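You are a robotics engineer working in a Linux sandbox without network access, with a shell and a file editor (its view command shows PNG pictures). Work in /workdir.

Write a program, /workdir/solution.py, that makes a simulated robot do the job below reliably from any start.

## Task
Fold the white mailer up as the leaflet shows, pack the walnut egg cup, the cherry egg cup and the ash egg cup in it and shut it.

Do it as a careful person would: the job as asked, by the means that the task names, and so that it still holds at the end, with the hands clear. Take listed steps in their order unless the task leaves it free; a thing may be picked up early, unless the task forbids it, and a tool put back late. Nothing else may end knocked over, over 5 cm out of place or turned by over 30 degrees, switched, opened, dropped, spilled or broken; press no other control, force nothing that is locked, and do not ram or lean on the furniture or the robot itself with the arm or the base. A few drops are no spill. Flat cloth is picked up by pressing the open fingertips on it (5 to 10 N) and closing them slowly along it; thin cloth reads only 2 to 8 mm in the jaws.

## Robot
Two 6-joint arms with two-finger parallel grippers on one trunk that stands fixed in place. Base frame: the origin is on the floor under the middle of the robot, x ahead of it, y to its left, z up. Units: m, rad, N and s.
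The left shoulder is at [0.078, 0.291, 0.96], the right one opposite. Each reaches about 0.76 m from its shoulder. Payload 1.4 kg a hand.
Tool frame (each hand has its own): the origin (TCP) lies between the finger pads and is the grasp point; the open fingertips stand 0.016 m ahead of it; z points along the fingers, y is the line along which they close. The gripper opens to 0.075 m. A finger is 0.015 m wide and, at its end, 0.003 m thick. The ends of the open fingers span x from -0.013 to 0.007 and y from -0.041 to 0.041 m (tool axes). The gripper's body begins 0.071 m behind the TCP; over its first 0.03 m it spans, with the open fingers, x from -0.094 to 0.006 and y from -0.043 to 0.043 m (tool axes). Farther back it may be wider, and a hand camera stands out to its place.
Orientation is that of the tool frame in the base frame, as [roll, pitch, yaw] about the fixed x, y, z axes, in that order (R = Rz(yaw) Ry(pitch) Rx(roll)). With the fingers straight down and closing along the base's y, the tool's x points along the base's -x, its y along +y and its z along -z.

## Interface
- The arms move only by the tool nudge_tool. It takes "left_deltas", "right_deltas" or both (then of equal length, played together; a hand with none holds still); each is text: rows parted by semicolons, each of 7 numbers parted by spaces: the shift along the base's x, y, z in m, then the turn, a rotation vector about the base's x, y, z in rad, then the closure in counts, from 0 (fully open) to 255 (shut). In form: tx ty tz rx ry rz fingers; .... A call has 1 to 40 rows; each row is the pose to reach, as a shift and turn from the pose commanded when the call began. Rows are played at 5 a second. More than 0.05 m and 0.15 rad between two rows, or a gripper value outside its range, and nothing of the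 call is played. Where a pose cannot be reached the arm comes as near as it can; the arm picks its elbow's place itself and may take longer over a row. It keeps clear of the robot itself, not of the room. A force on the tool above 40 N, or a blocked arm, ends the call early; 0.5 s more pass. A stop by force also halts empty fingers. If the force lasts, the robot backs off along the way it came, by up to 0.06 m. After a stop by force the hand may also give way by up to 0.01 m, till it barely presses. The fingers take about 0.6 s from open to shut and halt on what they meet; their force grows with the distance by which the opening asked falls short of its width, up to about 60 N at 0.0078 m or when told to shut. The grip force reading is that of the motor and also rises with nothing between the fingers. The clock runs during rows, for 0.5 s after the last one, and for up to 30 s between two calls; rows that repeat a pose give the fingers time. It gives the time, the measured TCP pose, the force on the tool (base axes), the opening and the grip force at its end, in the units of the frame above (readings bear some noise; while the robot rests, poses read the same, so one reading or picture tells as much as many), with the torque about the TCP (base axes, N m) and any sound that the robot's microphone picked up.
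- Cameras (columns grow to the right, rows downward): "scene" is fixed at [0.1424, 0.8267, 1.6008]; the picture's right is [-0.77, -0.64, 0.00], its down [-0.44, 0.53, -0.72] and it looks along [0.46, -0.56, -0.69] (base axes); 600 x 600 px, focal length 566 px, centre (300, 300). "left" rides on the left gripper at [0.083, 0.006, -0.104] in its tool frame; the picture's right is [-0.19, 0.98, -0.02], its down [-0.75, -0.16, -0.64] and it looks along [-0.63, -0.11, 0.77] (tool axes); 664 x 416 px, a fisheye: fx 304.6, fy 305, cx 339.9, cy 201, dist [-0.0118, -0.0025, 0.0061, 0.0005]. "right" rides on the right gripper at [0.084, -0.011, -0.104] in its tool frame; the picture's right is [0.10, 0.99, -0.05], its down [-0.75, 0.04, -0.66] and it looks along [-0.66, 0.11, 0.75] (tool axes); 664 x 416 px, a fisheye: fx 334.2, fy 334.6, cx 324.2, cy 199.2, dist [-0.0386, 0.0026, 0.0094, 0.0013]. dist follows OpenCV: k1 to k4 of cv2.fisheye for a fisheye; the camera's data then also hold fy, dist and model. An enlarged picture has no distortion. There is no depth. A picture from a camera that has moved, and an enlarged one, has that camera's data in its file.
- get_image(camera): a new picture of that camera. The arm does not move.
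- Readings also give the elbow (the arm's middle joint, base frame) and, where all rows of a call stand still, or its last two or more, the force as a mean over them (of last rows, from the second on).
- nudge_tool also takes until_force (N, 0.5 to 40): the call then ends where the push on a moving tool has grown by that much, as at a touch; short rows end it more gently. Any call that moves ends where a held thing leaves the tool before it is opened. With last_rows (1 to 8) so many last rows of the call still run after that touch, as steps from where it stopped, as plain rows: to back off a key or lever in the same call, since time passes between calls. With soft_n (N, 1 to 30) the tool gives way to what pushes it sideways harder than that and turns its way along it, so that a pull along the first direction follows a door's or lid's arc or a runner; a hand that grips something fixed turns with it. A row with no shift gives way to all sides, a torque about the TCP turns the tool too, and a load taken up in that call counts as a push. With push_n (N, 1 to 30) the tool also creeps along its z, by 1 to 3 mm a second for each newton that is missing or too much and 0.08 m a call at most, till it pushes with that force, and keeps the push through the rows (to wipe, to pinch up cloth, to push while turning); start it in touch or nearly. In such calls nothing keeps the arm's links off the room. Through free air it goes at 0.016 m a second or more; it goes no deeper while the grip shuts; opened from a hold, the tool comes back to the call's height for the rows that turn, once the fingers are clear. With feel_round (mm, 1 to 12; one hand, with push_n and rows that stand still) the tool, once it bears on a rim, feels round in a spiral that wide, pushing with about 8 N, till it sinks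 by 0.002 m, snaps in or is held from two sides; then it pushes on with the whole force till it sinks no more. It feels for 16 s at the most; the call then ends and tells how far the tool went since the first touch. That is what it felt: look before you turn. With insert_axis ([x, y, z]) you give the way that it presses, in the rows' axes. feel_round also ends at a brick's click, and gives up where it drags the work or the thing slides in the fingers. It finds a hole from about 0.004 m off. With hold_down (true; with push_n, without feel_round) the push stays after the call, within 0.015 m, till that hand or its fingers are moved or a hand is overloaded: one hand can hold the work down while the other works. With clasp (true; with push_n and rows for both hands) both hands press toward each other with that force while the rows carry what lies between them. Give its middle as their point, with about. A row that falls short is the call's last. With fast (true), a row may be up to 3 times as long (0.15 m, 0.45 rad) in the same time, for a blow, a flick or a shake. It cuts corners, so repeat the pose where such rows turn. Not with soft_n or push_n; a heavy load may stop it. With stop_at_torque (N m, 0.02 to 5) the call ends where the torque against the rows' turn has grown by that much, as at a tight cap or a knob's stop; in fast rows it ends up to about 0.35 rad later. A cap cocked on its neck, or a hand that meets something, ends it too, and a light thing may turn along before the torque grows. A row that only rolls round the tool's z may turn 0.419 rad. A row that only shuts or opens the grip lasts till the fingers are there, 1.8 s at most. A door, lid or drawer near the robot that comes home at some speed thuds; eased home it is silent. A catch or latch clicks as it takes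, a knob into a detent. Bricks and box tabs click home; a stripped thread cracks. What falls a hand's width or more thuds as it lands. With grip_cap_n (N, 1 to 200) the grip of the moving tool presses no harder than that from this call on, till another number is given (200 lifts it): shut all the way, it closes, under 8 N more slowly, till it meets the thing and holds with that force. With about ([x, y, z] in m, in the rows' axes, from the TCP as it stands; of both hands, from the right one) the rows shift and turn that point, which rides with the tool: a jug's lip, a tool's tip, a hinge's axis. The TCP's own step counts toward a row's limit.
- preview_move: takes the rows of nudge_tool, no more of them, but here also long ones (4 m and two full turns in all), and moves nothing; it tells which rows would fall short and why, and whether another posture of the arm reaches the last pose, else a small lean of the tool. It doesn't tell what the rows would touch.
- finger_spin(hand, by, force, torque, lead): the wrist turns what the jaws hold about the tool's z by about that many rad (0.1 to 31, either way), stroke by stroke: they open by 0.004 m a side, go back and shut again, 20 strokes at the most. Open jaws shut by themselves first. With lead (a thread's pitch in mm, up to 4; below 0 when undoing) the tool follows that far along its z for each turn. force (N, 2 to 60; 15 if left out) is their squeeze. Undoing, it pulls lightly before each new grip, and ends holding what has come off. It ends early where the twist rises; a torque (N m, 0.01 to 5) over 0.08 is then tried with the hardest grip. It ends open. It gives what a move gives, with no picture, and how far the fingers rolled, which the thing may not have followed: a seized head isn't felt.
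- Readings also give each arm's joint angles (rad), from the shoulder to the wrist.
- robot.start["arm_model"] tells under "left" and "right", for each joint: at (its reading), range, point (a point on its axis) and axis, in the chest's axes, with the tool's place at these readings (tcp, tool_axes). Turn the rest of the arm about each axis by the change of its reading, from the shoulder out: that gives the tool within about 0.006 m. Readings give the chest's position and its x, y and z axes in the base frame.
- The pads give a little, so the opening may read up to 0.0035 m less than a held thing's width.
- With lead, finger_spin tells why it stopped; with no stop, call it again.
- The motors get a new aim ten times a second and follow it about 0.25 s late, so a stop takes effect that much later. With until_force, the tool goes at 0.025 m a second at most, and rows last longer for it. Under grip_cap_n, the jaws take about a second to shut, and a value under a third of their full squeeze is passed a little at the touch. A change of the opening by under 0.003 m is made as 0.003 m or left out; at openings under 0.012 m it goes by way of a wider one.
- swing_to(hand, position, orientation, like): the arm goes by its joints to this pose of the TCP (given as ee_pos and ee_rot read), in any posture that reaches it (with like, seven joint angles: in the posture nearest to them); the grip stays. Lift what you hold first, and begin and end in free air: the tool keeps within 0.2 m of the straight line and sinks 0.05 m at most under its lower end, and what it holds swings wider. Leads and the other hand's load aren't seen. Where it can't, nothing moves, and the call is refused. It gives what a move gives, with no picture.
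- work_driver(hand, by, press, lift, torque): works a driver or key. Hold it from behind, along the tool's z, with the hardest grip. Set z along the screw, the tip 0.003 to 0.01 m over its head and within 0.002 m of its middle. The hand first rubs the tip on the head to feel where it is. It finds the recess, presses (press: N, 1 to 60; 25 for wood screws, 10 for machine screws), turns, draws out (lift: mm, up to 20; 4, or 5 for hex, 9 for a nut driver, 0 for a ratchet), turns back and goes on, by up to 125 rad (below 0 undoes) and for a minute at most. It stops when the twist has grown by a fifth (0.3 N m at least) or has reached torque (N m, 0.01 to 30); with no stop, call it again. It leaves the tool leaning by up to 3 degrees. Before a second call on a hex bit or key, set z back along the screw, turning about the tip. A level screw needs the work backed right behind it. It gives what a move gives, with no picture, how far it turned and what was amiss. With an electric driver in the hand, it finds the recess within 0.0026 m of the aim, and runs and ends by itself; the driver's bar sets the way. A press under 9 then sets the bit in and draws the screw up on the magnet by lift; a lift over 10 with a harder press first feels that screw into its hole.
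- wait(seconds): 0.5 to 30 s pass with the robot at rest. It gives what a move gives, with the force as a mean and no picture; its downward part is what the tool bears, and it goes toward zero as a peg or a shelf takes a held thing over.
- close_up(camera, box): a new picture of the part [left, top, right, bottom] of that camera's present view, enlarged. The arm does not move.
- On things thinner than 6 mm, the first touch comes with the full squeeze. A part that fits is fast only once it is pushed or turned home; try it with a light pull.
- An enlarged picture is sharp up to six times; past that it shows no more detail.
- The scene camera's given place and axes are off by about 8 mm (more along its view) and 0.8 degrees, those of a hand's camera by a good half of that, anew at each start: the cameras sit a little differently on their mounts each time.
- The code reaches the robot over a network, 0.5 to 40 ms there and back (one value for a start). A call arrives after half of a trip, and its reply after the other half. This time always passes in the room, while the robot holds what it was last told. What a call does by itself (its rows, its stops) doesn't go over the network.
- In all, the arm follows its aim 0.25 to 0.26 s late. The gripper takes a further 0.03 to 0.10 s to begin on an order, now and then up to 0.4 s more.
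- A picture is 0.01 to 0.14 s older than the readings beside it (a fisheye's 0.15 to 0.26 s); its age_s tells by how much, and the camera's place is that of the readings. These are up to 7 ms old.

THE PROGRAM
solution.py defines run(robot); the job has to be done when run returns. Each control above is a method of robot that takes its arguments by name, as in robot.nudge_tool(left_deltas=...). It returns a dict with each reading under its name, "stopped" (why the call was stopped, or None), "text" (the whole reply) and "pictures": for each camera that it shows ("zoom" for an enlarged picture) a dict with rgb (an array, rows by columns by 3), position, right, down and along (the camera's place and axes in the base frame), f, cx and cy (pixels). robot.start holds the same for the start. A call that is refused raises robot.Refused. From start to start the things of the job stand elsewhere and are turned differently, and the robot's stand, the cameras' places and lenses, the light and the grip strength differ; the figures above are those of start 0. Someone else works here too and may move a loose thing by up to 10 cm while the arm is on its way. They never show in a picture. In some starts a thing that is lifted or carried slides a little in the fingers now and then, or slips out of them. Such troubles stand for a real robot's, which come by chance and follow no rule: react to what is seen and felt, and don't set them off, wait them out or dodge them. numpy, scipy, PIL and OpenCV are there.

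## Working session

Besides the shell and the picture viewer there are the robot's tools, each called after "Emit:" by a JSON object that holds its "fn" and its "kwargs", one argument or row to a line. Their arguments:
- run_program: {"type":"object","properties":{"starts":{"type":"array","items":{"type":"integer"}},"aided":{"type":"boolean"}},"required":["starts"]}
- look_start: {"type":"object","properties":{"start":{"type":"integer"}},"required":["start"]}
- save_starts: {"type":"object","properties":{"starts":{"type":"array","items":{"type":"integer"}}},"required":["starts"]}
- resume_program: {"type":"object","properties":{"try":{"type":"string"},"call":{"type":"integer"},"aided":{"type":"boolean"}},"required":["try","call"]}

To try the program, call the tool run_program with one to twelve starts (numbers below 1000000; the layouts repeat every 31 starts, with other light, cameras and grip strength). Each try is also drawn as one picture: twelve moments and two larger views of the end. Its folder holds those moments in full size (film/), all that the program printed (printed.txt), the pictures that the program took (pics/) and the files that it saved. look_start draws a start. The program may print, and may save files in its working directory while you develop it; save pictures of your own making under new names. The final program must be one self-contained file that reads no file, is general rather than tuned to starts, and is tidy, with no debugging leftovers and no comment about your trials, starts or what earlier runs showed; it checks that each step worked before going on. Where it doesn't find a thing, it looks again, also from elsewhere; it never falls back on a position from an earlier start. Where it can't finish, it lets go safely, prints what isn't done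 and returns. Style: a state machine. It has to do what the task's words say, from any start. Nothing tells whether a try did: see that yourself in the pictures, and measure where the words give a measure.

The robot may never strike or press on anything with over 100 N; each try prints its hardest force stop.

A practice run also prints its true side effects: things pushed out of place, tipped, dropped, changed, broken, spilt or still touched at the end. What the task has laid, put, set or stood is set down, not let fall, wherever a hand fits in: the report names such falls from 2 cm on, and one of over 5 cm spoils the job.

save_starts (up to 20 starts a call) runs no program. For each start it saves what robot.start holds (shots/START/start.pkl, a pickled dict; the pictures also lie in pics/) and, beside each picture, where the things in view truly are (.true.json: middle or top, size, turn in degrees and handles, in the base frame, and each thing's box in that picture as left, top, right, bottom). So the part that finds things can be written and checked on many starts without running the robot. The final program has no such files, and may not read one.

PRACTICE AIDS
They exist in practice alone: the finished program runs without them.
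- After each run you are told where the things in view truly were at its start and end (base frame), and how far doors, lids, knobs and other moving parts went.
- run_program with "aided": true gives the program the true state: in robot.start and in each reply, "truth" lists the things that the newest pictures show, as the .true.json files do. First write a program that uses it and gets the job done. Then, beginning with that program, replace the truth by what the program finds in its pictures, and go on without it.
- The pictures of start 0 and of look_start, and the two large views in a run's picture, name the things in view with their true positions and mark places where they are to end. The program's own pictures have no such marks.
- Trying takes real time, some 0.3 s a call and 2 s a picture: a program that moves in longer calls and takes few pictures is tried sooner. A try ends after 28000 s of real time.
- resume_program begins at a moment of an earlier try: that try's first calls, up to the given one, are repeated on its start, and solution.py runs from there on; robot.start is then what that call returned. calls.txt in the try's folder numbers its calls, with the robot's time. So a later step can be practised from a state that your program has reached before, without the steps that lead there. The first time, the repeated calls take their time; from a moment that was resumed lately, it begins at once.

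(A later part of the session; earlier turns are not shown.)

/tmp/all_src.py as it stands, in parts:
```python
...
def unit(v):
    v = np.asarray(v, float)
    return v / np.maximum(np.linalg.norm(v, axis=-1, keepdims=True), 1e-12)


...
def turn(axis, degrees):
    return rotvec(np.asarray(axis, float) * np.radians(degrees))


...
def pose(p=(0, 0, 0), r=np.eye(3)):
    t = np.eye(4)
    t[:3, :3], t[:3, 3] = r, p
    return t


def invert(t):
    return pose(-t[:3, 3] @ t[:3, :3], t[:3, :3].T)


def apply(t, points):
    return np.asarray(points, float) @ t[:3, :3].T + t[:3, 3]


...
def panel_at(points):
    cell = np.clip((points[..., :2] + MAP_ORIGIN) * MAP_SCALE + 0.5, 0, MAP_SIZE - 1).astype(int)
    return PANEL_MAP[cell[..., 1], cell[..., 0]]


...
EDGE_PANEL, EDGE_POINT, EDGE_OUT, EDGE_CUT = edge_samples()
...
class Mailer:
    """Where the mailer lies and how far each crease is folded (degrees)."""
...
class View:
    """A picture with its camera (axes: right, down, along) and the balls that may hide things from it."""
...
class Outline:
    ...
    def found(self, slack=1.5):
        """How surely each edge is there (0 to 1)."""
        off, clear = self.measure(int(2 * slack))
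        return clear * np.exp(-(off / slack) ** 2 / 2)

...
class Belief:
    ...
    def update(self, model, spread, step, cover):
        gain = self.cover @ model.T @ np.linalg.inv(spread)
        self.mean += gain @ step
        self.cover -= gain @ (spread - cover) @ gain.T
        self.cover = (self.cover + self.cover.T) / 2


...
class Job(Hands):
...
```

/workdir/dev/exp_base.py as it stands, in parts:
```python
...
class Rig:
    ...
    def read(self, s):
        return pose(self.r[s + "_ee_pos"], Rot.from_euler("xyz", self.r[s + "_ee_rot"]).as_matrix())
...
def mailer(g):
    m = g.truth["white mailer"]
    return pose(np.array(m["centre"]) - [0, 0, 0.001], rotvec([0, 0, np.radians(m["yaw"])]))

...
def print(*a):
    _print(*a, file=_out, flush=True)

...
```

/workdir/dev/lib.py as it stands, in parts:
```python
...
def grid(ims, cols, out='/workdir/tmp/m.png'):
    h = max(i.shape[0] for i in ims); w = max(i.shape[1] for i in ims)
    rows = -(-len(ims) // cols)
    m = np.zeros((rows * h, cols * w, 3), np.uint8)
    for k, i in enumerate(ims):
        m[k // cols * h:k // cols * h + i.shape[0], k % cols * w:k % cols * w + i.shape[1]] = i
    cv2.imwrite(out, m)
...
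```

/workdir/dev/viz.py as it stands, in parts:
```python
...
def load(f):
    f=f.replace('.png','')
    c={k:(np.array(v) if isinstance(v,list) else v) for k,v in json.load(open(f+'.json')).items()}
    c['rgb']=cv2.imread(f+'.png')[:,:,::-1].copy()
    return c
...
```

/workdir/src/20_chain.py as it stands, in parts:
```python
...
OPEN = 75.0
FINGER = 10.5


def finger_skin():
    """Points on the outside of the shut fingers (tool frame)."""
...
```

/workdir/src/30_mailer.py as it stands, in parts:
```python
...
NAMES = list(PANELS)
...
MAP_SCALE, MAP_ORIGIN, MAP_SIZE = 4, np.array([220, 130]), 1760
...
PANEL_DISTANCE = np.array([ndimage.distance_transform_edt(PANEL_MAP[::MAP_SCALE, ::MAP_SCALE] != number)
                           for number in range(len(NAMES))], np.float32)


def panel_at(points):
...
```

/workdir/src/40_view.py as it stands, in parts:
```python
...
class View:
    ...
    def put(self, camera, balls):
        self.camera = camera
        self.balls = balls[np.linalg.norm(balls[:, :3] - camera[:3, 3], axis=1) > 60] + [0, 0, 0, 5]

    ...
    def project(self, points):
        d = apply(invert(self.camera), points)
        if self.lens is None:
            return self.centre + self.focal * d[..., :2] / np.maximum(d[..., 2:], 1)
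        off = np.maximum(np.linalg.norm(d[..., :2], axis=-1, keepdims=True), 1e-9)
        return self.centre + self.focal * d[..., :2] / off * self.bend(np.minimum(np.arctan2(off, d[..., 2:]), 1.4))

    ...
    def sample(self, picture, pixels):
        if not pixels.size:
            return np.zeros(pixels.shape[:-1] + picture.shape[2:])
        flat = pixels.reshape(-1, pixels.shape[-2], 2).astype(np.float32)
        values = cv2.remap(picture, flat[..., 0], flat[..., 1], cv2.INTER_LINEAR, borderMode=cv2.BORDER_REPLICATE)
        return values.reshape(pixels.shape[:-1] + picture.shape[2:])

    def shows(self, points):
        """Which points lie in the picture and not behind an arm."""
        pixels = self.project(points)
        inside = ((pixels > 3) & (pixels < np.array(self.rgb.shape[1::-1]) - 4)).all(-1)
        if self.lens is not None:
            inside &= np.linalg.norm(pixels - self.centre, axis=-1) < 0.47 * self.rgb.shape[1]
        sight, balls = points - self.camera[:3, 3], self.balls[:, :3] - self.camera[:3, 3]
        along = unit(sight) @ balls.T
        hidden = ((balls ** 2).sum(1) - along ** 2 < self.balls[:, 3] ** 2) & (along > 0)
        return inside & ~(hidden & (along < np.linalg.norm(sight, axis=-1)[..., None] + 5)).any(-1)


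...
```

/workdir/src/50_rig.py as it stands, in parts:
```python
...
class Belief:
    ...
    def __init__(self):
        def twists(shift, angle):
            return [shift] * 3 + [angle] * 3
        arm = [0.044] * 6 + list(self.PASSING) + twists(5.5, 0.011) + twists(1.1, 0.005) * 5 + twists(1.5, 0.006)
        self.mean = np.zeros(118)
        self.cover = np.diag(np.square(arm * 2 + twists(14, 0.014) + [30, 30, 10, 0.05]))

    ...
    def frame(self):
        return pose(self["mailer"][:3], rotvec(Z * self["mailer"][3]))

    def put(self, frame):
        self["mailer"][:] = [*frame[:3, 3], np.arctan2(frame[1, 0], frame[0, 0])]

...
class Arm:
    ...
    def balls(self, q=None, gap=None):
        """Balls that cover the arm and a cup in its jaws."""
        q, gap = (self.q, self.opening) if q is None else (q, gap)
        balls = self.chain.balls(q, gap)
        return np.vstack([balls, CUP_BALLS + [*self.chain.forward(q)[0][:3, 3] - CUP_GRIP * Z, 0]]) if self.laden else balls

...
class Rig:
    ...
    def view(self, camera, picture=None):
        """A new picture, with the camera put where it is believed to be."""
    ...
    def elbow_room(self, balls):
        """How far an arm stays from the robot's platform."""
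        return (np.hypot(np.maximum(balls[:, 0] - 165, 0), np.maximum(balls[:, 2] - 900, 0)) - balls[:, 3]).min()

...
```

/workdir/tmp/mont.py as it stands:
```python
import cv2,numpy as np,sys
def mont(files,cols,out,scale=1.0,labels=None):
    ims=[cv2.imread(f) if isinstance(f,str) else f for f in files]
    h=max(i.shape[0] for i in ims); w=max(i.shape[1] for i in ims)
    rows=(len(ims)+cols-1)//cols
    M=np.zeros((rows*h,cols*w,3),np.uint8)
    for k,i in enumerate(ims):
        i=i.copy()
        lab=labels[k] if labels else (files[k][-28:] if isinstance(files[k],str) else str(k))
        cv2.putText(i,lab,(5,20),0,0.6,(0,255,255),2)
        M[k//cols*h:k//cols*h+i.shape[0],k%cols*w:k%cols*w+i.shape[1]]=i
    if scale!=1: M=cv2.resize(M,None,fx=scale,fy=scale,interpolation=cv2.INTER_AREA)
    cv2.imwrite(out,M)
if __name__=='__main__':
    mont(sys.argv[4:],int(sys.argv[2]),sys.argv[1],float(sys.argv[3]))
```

```bash
cd /workdir && ls shots/0 shots/0/pics && python3 tmp/mont.py tmp/m.png 4 0.8 $(for i in 0 1 2 3 4 5 6 7 8 9 10 11 12 13 14 15; do ls shots/$i/pics/*scene.png; done) && python3 -c "
import json
for t in json.load(open('/workdir/shots/10/pics/000_scene.true.json')): print(t)" | cut -c1-260 | head -40
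```

```text
shots/0:
pics
start.pkl

shots/0/pics:
000_left.json
000_left.png
000_left.true.json
000_right.json
000_right.png
000_right.true.json
000_scene.json
000_scene.png
000_scene.true.json
time_s
things
```

View /workdir/tmp/m.png

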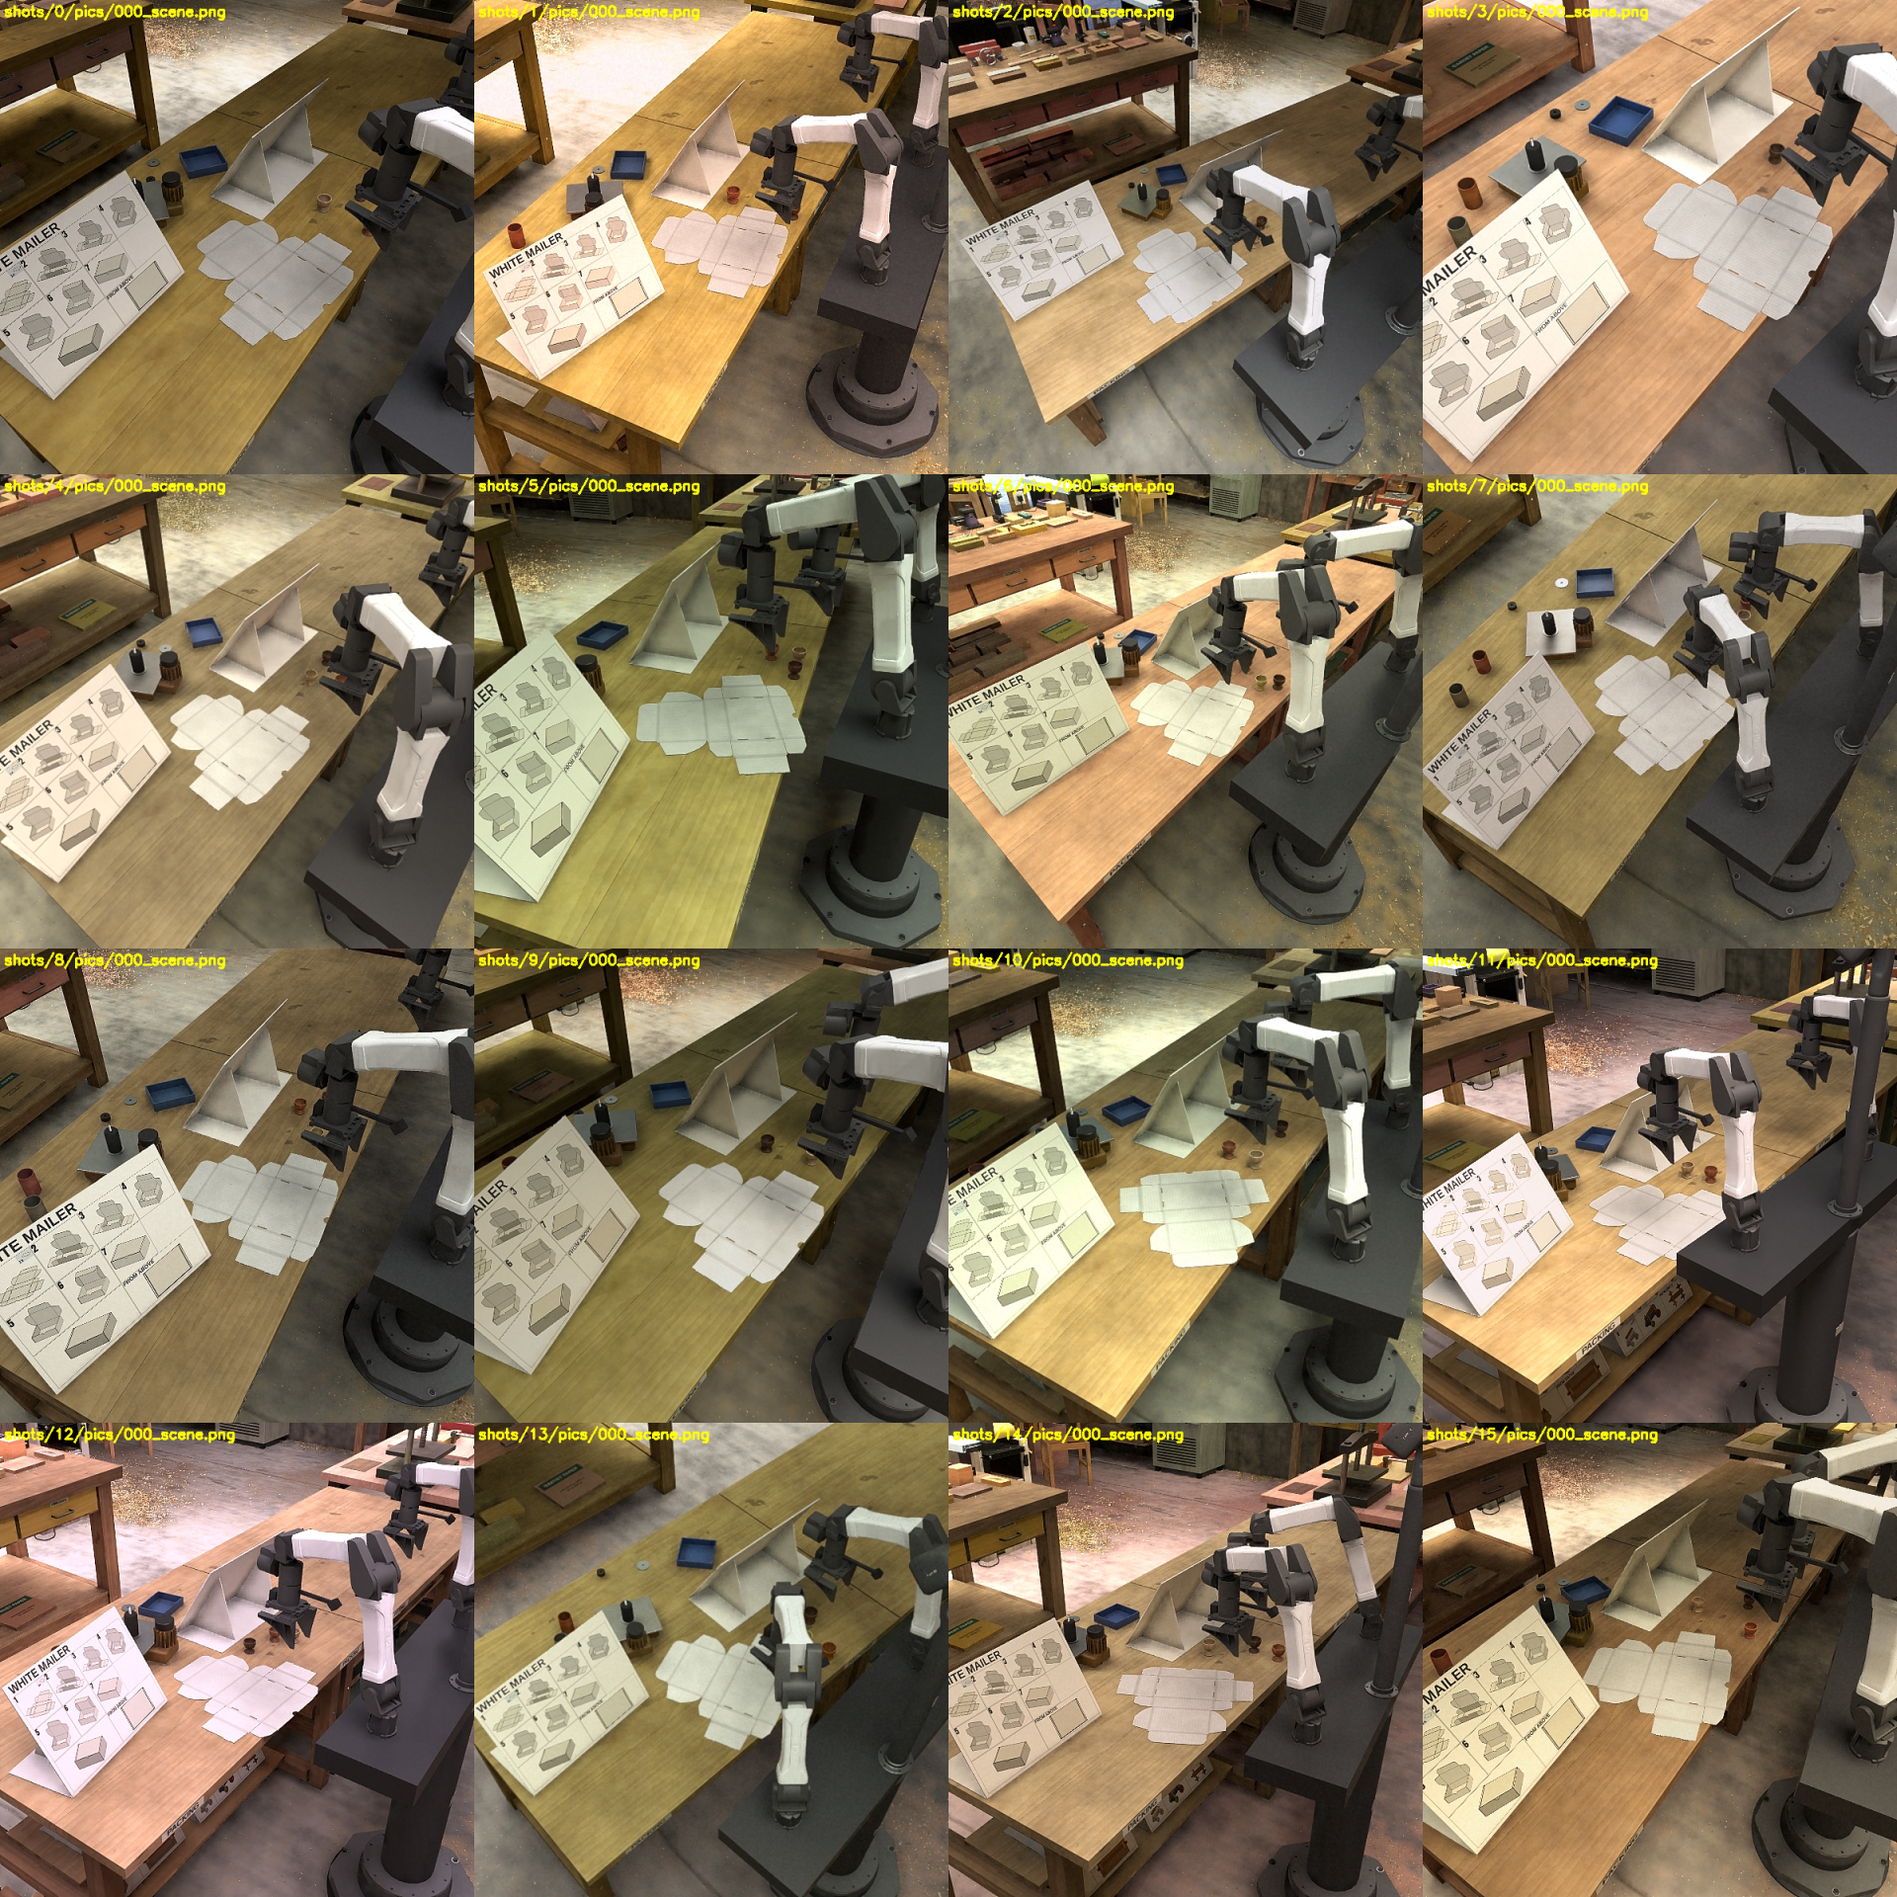

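```bash
cd /workdir && python3 - <<'E'
import json,glob
names={}
for i in range(16):
    for f in glob.glob(f'shots/{i}/pics/*.true.json'):
        for t in json.load(open(f))['things']: names.setdefault(t['name'],{})[i]=t
for n,v in names.items():
    if 'mailer ' in n and 'leaf' not in n: continue
    k=list(v)[0]; print(n,len(v),k,{a:b for a,b in v[k].items() if a not in('name','box')})
E
cat dev/x2.py dev/x4.py dev/x5.py dev/x6.py dev/x7.py | cut -c1-330; ls runs | tail -3; ls runs/028_start13 | head -30 | tr '\n' ' '
```

```text
white mailer 16 0 {'centre': [0.493, 0.183, 0.739], 'size': [0.181, 0.117, 0.002], 'yaw': -94.0, 'tilt': 0, 'foot_top_z': [0.738, 0.74]}
walnut egg cup 16 0 {'centre': [0.516, -0.234, 0.76], 'size': [0.042, 0.04, 0.043], 'yaw': 70.0, 'tilt': 0, 'foot_top_z': [0.738, 0.781]}
cherry egg cup 16 0 {'centre': [0.426, -0.111, 0.76], 'size': [0.042, 0.04, 0.043], 'yaw': -14.0, 'tilt': 0, 'foot_top_z': [0.738, 0.781]}
ash egg cup 16 0 {'centre': [0.579, -0.117, 0.76], 'size': [0.042, 0.04, 0.043], 'yaw': -13.0, 'tilt': 0, 'foot_top_z': [0.738, 0.781]}
VERBOSE = False
def trial(g, side, tilt, lean, gap, steps, spot=(-202.3, 0), out=-X, way=-1, names=("left outer wall", "left wall top", "left inner wall")):
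    along = way * np.cross(out, Z)
    r = turn(np.cross(Z, out), lean) @ leaning(along, tilt, along)
    corner = TIP + [6 * np.sign(tilt), gap / 2 * np.sign(r[:, 1] @ out), 0]; edge = np.array([*spot, 0.]); a = g.arms[side]
    W = lambda p, f, pace=4: Way(g.mailer.frame @ tip_at(p, r, corner), gap, g.mailer.frame[:3, :3] @ (f + 0 * Z), pace)
    def at():
        p = apply(invert(g.mailer.frame) @ a.tool(), corner) - edge; return f"({-p@out:.1f},{p[2]:.1f},F{(g.mailer.frame[:3,:3].T@a.force)@out:.0f})"
    g.move(side, W(edge + 15 * out + 20 * Z, 0, 15)); g.settle(side); _fit(g, side, g.view(side))
    s = f"tilt {tilt} lean {lean} gap {gap}: "
    for d, h, down, push in steps:
        g.move(side, W(edge - d * out + h * Z, -push * out - down * Z))
        if h != 8: s += at() + "/".join(f"{g.robot.truth[n]['now']:.1f}" for n in names) + " "
    say(s)
    g.move(side, W(edge + 14 * Z, 0), W(edge + 12 * out + 20 * Z, 0, 10))

def experiment(g):
    motion = lambda *o: g.prising("back", (-128.6, 185), -X, 10, *o)
    o = g.team("left", motion, [(-1, 25, 7)], [(40, 30)])
    for push in (3, 5):
        steps = [(-6, 8, 0, 0), (-6, 1, 2, 0), (0, 1, 1, 2), (0, 1, 1, push), (0, 1, 0, push), (0, 4, 0, push), (0, 7, 0, push), (0, 12, 0, push), (0, 18, 0, push)]
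        trial(g, "left", 25, 8, 40, steps, (-128.6, 190), names=("back wall", "left lid wing"))
        trial(g, "left", 35, 8, 40, steps, (-79, 250), names=("back wall", "left lid wing"))
        trial(g, "left", 10, 8, 40, steps, (-143, 85), names=("back wall", "left back ear"))
CHEAT = True
def experiment(g):
    side, other = "left", "right"; s = SIGN[side]; a = g.arms[side]
    N = [side + " outer", side + " top", side + " inner"]
    def T(tag): say(g.robot.n, tag + " " + " ".join(f"{g.robot.truth.get(LONG[n], dict(now=0))['now']:.1f}" for n in N), apply(invert(g.mailer.frame) @ a.tool(), TIP), a.force)
    g.expect(dict(zip(N, (90, 84, 95))), 1); g.park(other)
    def W(w, z, f=0):
        r = turn(Y, s * 45) @ attitude(side, 90, 15, 90)
        corner = np.array([0, -20 * np.sign(r[0, 1]) * s, 3])
        return Way(g.mailer.frame @ tip_at([s * w, 0, z], r, corner), 40, g.mailer.frame[:3, :3] @ [s * .35 * f, 0, -f], 6)
    mo = lambda: [Key(W(86, z), g.mailer, N) for z in (95, 57)]
    g.alone(side, mo, [()]); g.belief.loosen(6, 2); g.look(side)
    g.move(side, W(86, 57)); T("touch")
    for f in (3, 6, 9, 12, 16, 22):
        g.move(side, W(86, 57, f)); T(f"{f} N")
    g.move(side, W(86, 57), W(86, 95)); T("off"); g.park(side); zoom(g); mark(g, "tray")
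CHEAT = True
def experiment(g):
    g.holding = {}
    g.rests_at(pose([403,116,746],turn(Z,-90)), 3, 1)
    for side in SIDES:
        g.twist_flap(side, side + " wing", [(8, 0), (8, 30), (8, 60), (8, 90), (8, 115), (4, 62)], (106, 188), (225, 210))
        g.locate(side)
        g.squeeze_wing(side, 155); g.locate(side); mark(g, "wing")
    g.twist_flap(side, "tuck", [(0, 0), (0, 30), (-20, 70), (-35, 100), (-42, 115), (-10, 62)], (25, 252), (225, 240, 255))
    g.park(side); zoom(g)
CHEAT = True
VERBOSE = False
def experiment(g):
    g.slide("left", pose([400, 10, g.mailer.frame[2, 3]], turn(Z, -90)))
    g.twist_flap("right", "tuck", [(0,20),(-25,60),(-45,95),(-60,115),(-33,62)], (25, 252), (225, 240, 255))
    g.park("left"); g.locate("right"); mark(g, "tuck")
    g.cups = [np.array([x - 5, y, 742.6]) for x, y in ((390, -217), (310, -228), (436, -306))]
    for i, u in enumerate((-46, 0, 46)):
        g.move_cup("right", i, [apply(g.mailer.frame, [u, v, CARD]) for v in (0, 8, -8)]); g.locate("right")
        say([(n[:3], t["centre"], t["tilt"]) for n, t in g.robot.truth.items() if n.endswith("cup") and "centre" in t])
    zoom(g); mark(g, "packed")
    side = "left"; g.cups = []
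    keys = g.shutting(side, *g.alone(side, lambda *o: g.shutting(side, *o), [(t, f, l) for l in (8, 20) for t in (15, 30, 45) for f in (1, -1)]))
    mark(g, "ready")
    for i, j in ((0, 5), (5, 7), (7, 10), (10, 11), (11, 12), (12, 13), (13, 15), (15, 16)):
        g.follow(side, keys[i:j]); tell(g, ang(g, "lid", "tuck"), side)
        if j in (7, 11, 12): zoom(g, 130)
    g.robot.wait(seconds=15); t = g.arms[side].tool()
    g.move(side, Way(t, OPEN), Way(shifted(t, 70 * Z), OPEN)); tell(g, ang(g, "lid", "tuck")); g.park(side); g.park("right"); g.robot.wait(seconds=10); zoom(g, 130); tell(g, ang(g, "lid", "tuck"))
CHEAT = True
def experiment(g):
    side = "left"; keys = g.shutting(side, 45, 1, 8, 38); say(why(g, side, keys[10:]))
    for i, j in ((0, 5), (5, 11), (11, 12), (12, 13), (13, 15), (15, 16), (16, 17)):
        g.follow(side, keys[i:j]); tell(g, ang(g, "lid", "tuck"), side)
        if j == 5: g.park("right")
    g.robot.wait(seconds=15); t = g.arms[side].tool()
    g.move(side, Way(t, OPEN), Way(shifted(t, 90 * Z), OPEN)); tell(g, ang(g, "lid", "tuck")); g.park(side); g.robot.wait(seconds=10); zoom(g, 130); tell(g, ang(g, "lid", "tuck"))
049_start13
050_start13
051_start13
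calls.txt film film.png out.txt pics printed.txt solution.py state_150.pkl v142r.jpg v142r.pkl v150r.jpg v150r.pkl z135.jpg z141.jpg z149.jpg 
```

```bash
cd /workdir && python3 - <<'E'
import re
p='src/40_view.py'; s=open(p).read()
s=s.replace('''        """Which points lie in the picture and not behind an arm."""''','''        """Which points lie in the picture and not behind the robot."""''')
s=s.replace('''        along = unit(sight) @ balls.T
''','''        if self.camera[2, 3] > PLATFORM[1]:
            inside &= points[..., 0] + sight[..., 0] / sight[..., 2] * (PLATFORM[1] - points[..., 2]) > PLATFORM[0]
        along = unit(sight) @ balls.T
''')
s=s.replace('''        self.balls = balls[np.linalg.norm(balls[:, :3] - camera[:3, 3], axis=1) > 60] + [0, 0, 0, 5]''','''        balls = np.vstack([balls, SHOULDERS])
        self.balls = balls[np.linalg.norm(balls[:, :3] - camera[:3, 3], axis=1) > 60] + [0, 0, 0, 5]''')
open(p,'w').write(s)
p='src/20_chain.py'; s=open(p).read()
s=s.replace('''FINGER = 10.5
''','''FINGER = 10.5
PLATFORM = 165, 900
SHOULDERS = np.array([[85, s * 291, z, 55] for s in (-1, 1) for z in (920, 980)])
''')
open(p,'w').write(s)
p='src/50_rig.py'; s=open(p).read()
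s=s.replace('''        return (np.hypot(np.maximum(balls[:, 0] - 165, 0), np.maximum(balls[:, 2] - 900, 0)) - balls[:, 3]).min()''','''        return (np.linalg.norm(np.maximum(balls[:, [0, 2]] - PLATFORM, 0), axis=1) - balls[:, 3]).min()''')
open(p,'w').write(s)
E
cat > src/45_bench.py <<'E'
# ---------------------------------------------------------------- the table top

CELL, CORNER = 5.0, np.array([100.0, -750.0])
CELLS = np.mgrid[0:180, 0:300].transpose(1, 2, 0) * CELL + CORNER


def level(points, height):
    return np.concatenate([points[..., :2], np.full(points.shape[:-1] + (1,), height)], -1)


def find_blank(view, heights):
    """The frame in which the flat blank's outline best fits a view."""
    best, pick = (-1, None), EDGE_CUT & (panel_at(EDGE_POINT + 6 * EDGE_OUT) < 0)
    for height in heights:
        points = level(CELLS, height)
        pale = cv2.GaussianBlur(np.log(view.sample(view.pale, view.project(points)) + 40), (0, 0), 1.2)
        fall = -np.dstack(np.gradient(pale))
        fall *= view.shows(points)[..., None] / (np.linalg.norm(fall, axis=2, keepdims=True) + 0.03)
        fall = np.pad(fall, ((60, 60), (60, 60), (0, 0))).astype(np.float32)
        for yaw in range(0, 360, 3):
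            pattern = np.zeros((121, 121, 2), np.float32)
            cell = np.round(EDGE_POINT[pick] @ turn(Z, yaw).T / CELL).astype(int) + 60
            np.add.at(pattern, (cell[:, 0], cell[:, 1]), (EDGE_OUT[pick] @ turn(Z, yaw).T)[:, :2])
            _, score, _, (column, row) = cv2.minMaxLoc(cv2.matchTemplate(fall, pattern, cv2.TM_CCORR))
            if score / pick.sum() > best[0]:
                best = score / pick.sum(), pose(points[row, column], turn(Z, yaw))
    return best
E
cat > tmp/f1.py <<'E'
exec(open('/workdir/dev/lib.py').read())
import time
class R: pass
for i in range(16):
    r=R(); r.start=pickle.load(open(f'shots/{i}/start.pkl','rb'))
    g=Job(r); v=g.view('scene',r.start['pictures']['scene']); t0=time.time()
    sc,f=find_blank(v,range(660,830,20))
    m=[t for t in json.load(open(f'shots/{i}/pics/000_scene.true.json'))['things'] if t['name']=='white mailer'][0]
    print(i,round(sc,2),f[:3,3]-np.array(m['centre'])*1000,round(Mailer(f).yaw()-m['yaw']),round(time.time()-t0,1),m['centre'],m['yaw'], r.start['left_ee_pos'][2], r.start['right_ee_pos'][2], np.round(r.start['chest position'],3))
E
python3 tmp/f1.py
```

```text
0 0.78 [ 17. -13.   1.] 1 6.3 [0.493, 0.183, 0.739] -94.0 1.0069 0.9484 [-0.    0.    0.96]
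1 0.65 [12. -2. 42.] 1 6.5 [0.458, 0.217, 0.738] -82.0 0.9473 0.9983 [ 0.   -0.    0.96]
2 0.68 [-12. -15. -14.] -1 6.3 [0.482, 0.305, 0.734] -92.0 0.9688 0.9717 [-0.   -0.    0.96]
3 0.71 [13.  9. 13.] 0 6.3 [0.397, 0.156, 0.747] -75.0 0.9779 1.0197 [0.   0.   0.96]
4 0.78 [-4.  6. -4.] -2 6.4 [0.479, 0.199, 0.744] -91.0 1.0148 1.0242 [0.   0.   0.96]
5 0.75 [-17. -13.  10.] -2 6.4 [0.377, 0.233, 0.75] -61.0 0.9613 0.9602 [ 0.   -0.    0.96]
6 0.7 [ 6. -6.  7.] 1 6.7 [0.419, 0.201, 0.733] -73.0 0.9414 0.9923 [0.   0.   0.96]
7 0.59 [  5. -24.  11.] 0 6.7 [0.395, 0.164, 0.749] -96.0 0.9586 1.0183 [0.   0.   0.96]
8 0.76 [-2.  3.  4.] -1 6.3 [0.437, 0.277, 0.736] -80.0 0.945 0.947 [0.   0.   0.96]
9 0.82 [-10.   9.   6.] 0 6.1 [0.45, 0.171, 0.734] -96.0 0.9457 0.9441 [ 0.   -0.    0.96]
10 0.77 [  3.  -4. -10.] 1 6.1 [0.507, 0.134, 0.75] 32.0 1.0044 1.0125 [ 0.   -0.    0.96]
11 0.45 [13. -8. -9.] -1 6.4 [0.347, 0.213, 0.749] -86.0 0.9934 1.0035 [-0.   -0.    0.96]
12 0.76 [-26.   0.   9.] -3 6.4 [0.441, 0.21, 0.731] -93.0 0.976 0.996 [-0.    0.    0.96]
13 0.52 [-10.  -8. -46.] 0 6.6 [0.41, 0.018, 0.746] -72.0 0.9573 0.956 [-0.    0.    0.96]
14 0.74 [ 57.   8. -26.] 1 6.8 [0.503, 0.092, 0.746] 23.0 0.9565 0.9562 [0.   0.   0.96]
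15 0.76 [ -5.   5. -11.] -2 6.4 [0.5, 0.155, 0.731] -76.0 1.0135 0.9704 [ 0.   -0.    0.96]
```

```bash
cd /workdir && sed -i 's/twists(14, 0.014) + \[30, 30, 10, 0.05\]/twists(18, 0.014) + [60, 60, 60, 0.06]/' src/50_rig.py && cat > tmp/f2.py <<'E'
exec(open('/workdir/dev/lib.py').read())
class R: pass
ims=[]; keep=[]
for i in range(16):
    r=R(); r.start=pickle.load(open(f'shots/{i}/start.pkl','rb'))
    g=Job(r); v=g.view('scene',r.start['pictures']['scene'])
    sc,f=find_blank(v,range(680,820,30)); g.belief.put(f); g.mailer=Mailer(f)
    fit=g.fit('scene',v)
    m=[t for t in json.load(open(f'shots/{i}/pics/000_scene.true.json'))['things'] if t['name']=='white mailer'][0]
    print(i, fit and (round(fit.found.mean(),2),len(fit.found)), g.mailer.frame[:3,3]-np.array(m['centre'])*1000, end=' | ')
    keep.append((v.__dict__,g.mailer.frame))
    P=level(np.mgrid[150:550:2.,-400:600:2.].transpose(1,2,0),g.mailer.frame[2,3])
    ims.append(v.sample(v.rgb,v.project(P)).astype(np.uint8)[::-1,::-1,::-1])
grid(ims,4); pickle.dump(keep,open('tmp/scene16.pkl','wb'))
E
python3 tmp/f2.py
```

```text
0 (np.float64(0.98), 589) [14.38 -6.9  -8.95] | 1 (np.float64(0.98), 481) [-0.44  5.04 26.89] | 2 (np.float64(0.93), 556) [ -0.07 -13.17 -18.43] | 3 (np.float64(0.98), 516) [ 3.3  14.24 14.49] | 4 (np.float64(0.95), 574) [-4.83 -4.7  -0.78] | 5 (np.float64(0.98), 521) [-20.41  -3.4    8.98] | 6 (np.float64(0.96), 563) [ 7.74 -8.32  0.08] | 7 (np.float64(0.96), 457) [-5.12 -4.73 21.49] | 8 (np.float64(0.97), 536) [-1.43 -1.66 -3.78] | 9 (np.float64(0.98), 574) [-10.12   8.83   2.64] | 10 (np.float64(0.93), 572) [3.32 8.72 7.91] | 11 (np.float64(0.94), 413) [ 8.96 -0.41  4.27] | 12 (np.float64(0.95), 601) [-40.23  -9.48   7.76] | 13 (np.float64(0.96), 362) [-12.65  -7.98  -8.34] | 14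 (np.float64(0.96), 535) [ 45.3   15.78 -10.05] | 15 (np.float64(0.98), 552) [-7.18 -3.34  1.74] | 
```

View /workdir/tmp/m.png

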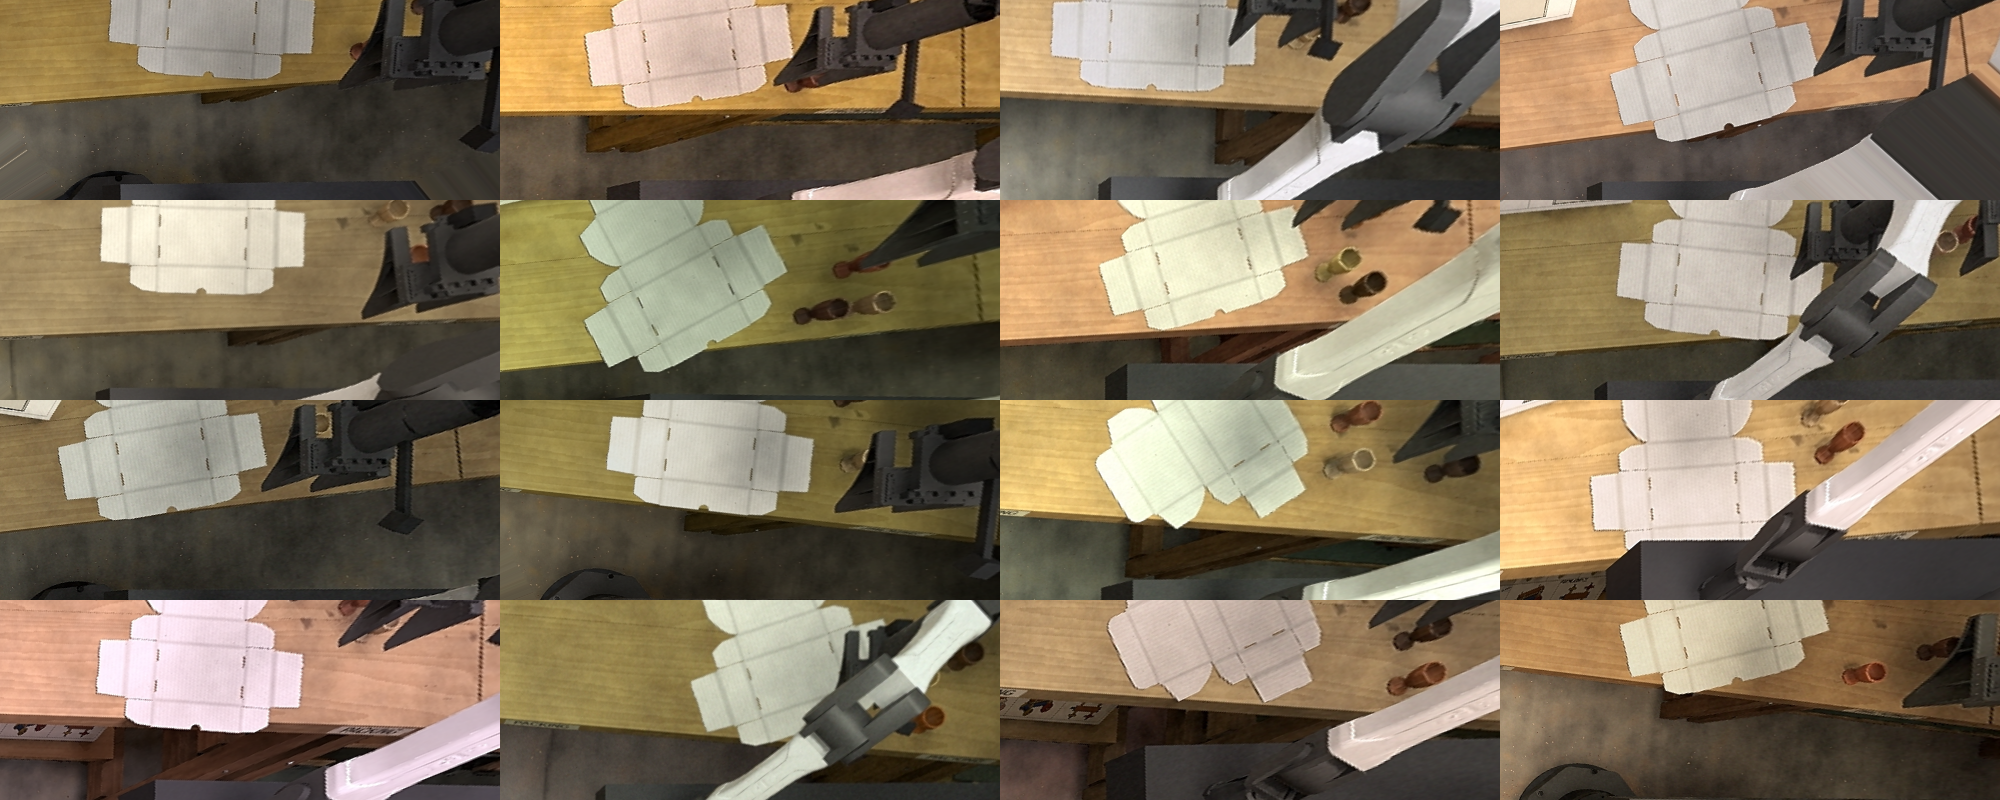

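```bash
cd /workdir && cat >> src/45_bench.py <<'E'


def from_card(frame, points):
    """How far points on the table are from the flat blank."""
    local = apply(invert(frame), level(points, frame[2, 3]))[..., :2] + MAP_ORIGIN
    cell = np.clip(local, 0, len(BLANK_DISTANCE) - 1)
    return BLANK_DISTANCE[cell[..., 1].astype(int), cell[..., 0].astype(int)] + np.linalg.norm(local - cell, axis=-1)


class Bench:
    """The table top as some views show it round the flat blank: its near edge and what stands on it."""

    def __init__(self, views, frame):
        self.height = frame[2, 3]
        self.point, self.inward = self.find_edge(views, frame)
        points = level(CELLS, self.height)
        away, inside = from_card(frame, points), self.depth(points) > 15
        bare, seen = np.zeros((2, *away.shape))
        for view in views:
            shown = view.shows(points) & (unit(view.camera[:3, 3] - points)[..., 2] > 0.4)
            rgb = np.log(view.sample(cv2.GaussianBlur(view.rgb, (0, 0), 1), view.project(points)) + 8)
            around, card = shown & inside & (away > 10) & (away < 90), shown & (away == 0)
            if around.sum() > 200 and card.sum() > 100:
                tint = rgb[..., :2] - rgb[..., 2:]
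                wood, white = np.median(tint[around], 0), np.median(tint[card], 0)
                bare += shown & ((tint - white) @ (wood - white) > 0.62 * (wood - white) @ (wood - white))
                seen += shown
        taken = ndimage.binary_opening((bare < 0.3 * seen) & inside & (away > 12), iterations=2)
        parts, count = ndimage.label(taken)
        self.taken = (np.bincount(parts.ravel()) * CELL ** 2 > 6000)[parts] & taken
        self.free = ndimage.distance_transform_edt(~self.taken) * CELL

    def find_edge(self, views, frame):
        xs, ys = np.arange(150, 600, 1.5), np.arange(-450, 650, 6.0)
        points = level(np.dstack(np.meshgrid(xs, ys, indexing="ij")), self.height)
        steps, off_card = np.zeros(points.shape[:2]), from_card(frame, points) > 12
        for view in views:
            bright = np.log(view.sample(view.rgb[..., 0], view.project(points)) + 10)
            outer, inner, farther = (np.roll(bright, k, 0) for k in (2, -2, -24))
            step = np.clip(inner - outer, -0.12, 0.12) - np.clip(farther - inner - 0.12, 0, 0.12)
            steps += step * (view.shows(points) & off_card & np.roll(off_card, -24, 0))
        best = -np.inf, None, None
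        for slope in np.arange(-0.35, 0.35, 0.004):
            rows = np.arange(len(xs) - 30)[:, None] + np.round(slope * ys / 1.5).astype(int)
            score = (steps[np.clip(rows, 0, len(xs) - 1), np.arange(len(ys))] * (rows > 2) * (rows < len(xs) - 25)).sum(1)
            if score.max() > best[0]:
                best = score.max(), np.array([xs[score.argmax()], 0, self.height]), unit([1, -slope, 0])
        return best[1:]

    def depth(self, points):
        """How far points lie behind the near edge."""
        return (points[..., :2] - self.point[:2]) @ self.inward[:2]

    def clearance(self, points):
        cell = np.clip(np.round((points[..., :2] - CORNER) / CELL), 0, np.array(self.free.shape) - 1).astype(int)
        return self.free[cell[..., 0], cell[..., 1]]
E
python3 - <<'E'
p='/workdir/src/30_mailer.py'; s=open(p).read()
s=s.replace('''for number in range(len(NAMES))], np.float32)
''','''for number in range(len(NAMES))], np.float32)
BLANK_DISTANCE = PANEL_DISTANCE.min(0)
''')
open(p,'w').write(s)
E
cat > tmp/f3.py <<'E'
exec(open('/workdir/dev/lib.py').read())
ims=[]
for d,f in pickle.load(open('tmp/scene16.pkl','rb')):
    v=View.__new__(View); v.__dict__.update(d); b=Bench([v],f)
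    print(b.point[0], round(np.degrees(np.arctan2(b.inward[1],b.inward[0])),1), end=' | ')
    P=level(np.mgrid[150:950:3.,-700:700:3.].transpose(1,2,0),f[2,3])
    im=v.sample(v.rgb,v.project(P)); im[np.abs(b.depth(P))<1.6]=(0,255,0); t=b.clearance(P)==0; im[t]=im[t]*.6+(100,0,0)
    ims.append(im.astype(np.uint8)[::-1,::-1,::-1])
grid(ims,4)
E
python3 tmp/f3.py
```

```text
384.0 4.2 | 333.0 0.6 | 337.5 -2.9 | 328.5 7.4 | 300.0 2.4 | 268.5 5.8 | 303.0 3.3 | 283.5 4.5 | 354.0 6.7 | 313.5 -6.1 | 291.0 -3.8 | 480.0 5.4 | 303.0 -1.7 | 262.5 -4.7 | 334.5 -3.8 | 348.0 -6.7 | 
```

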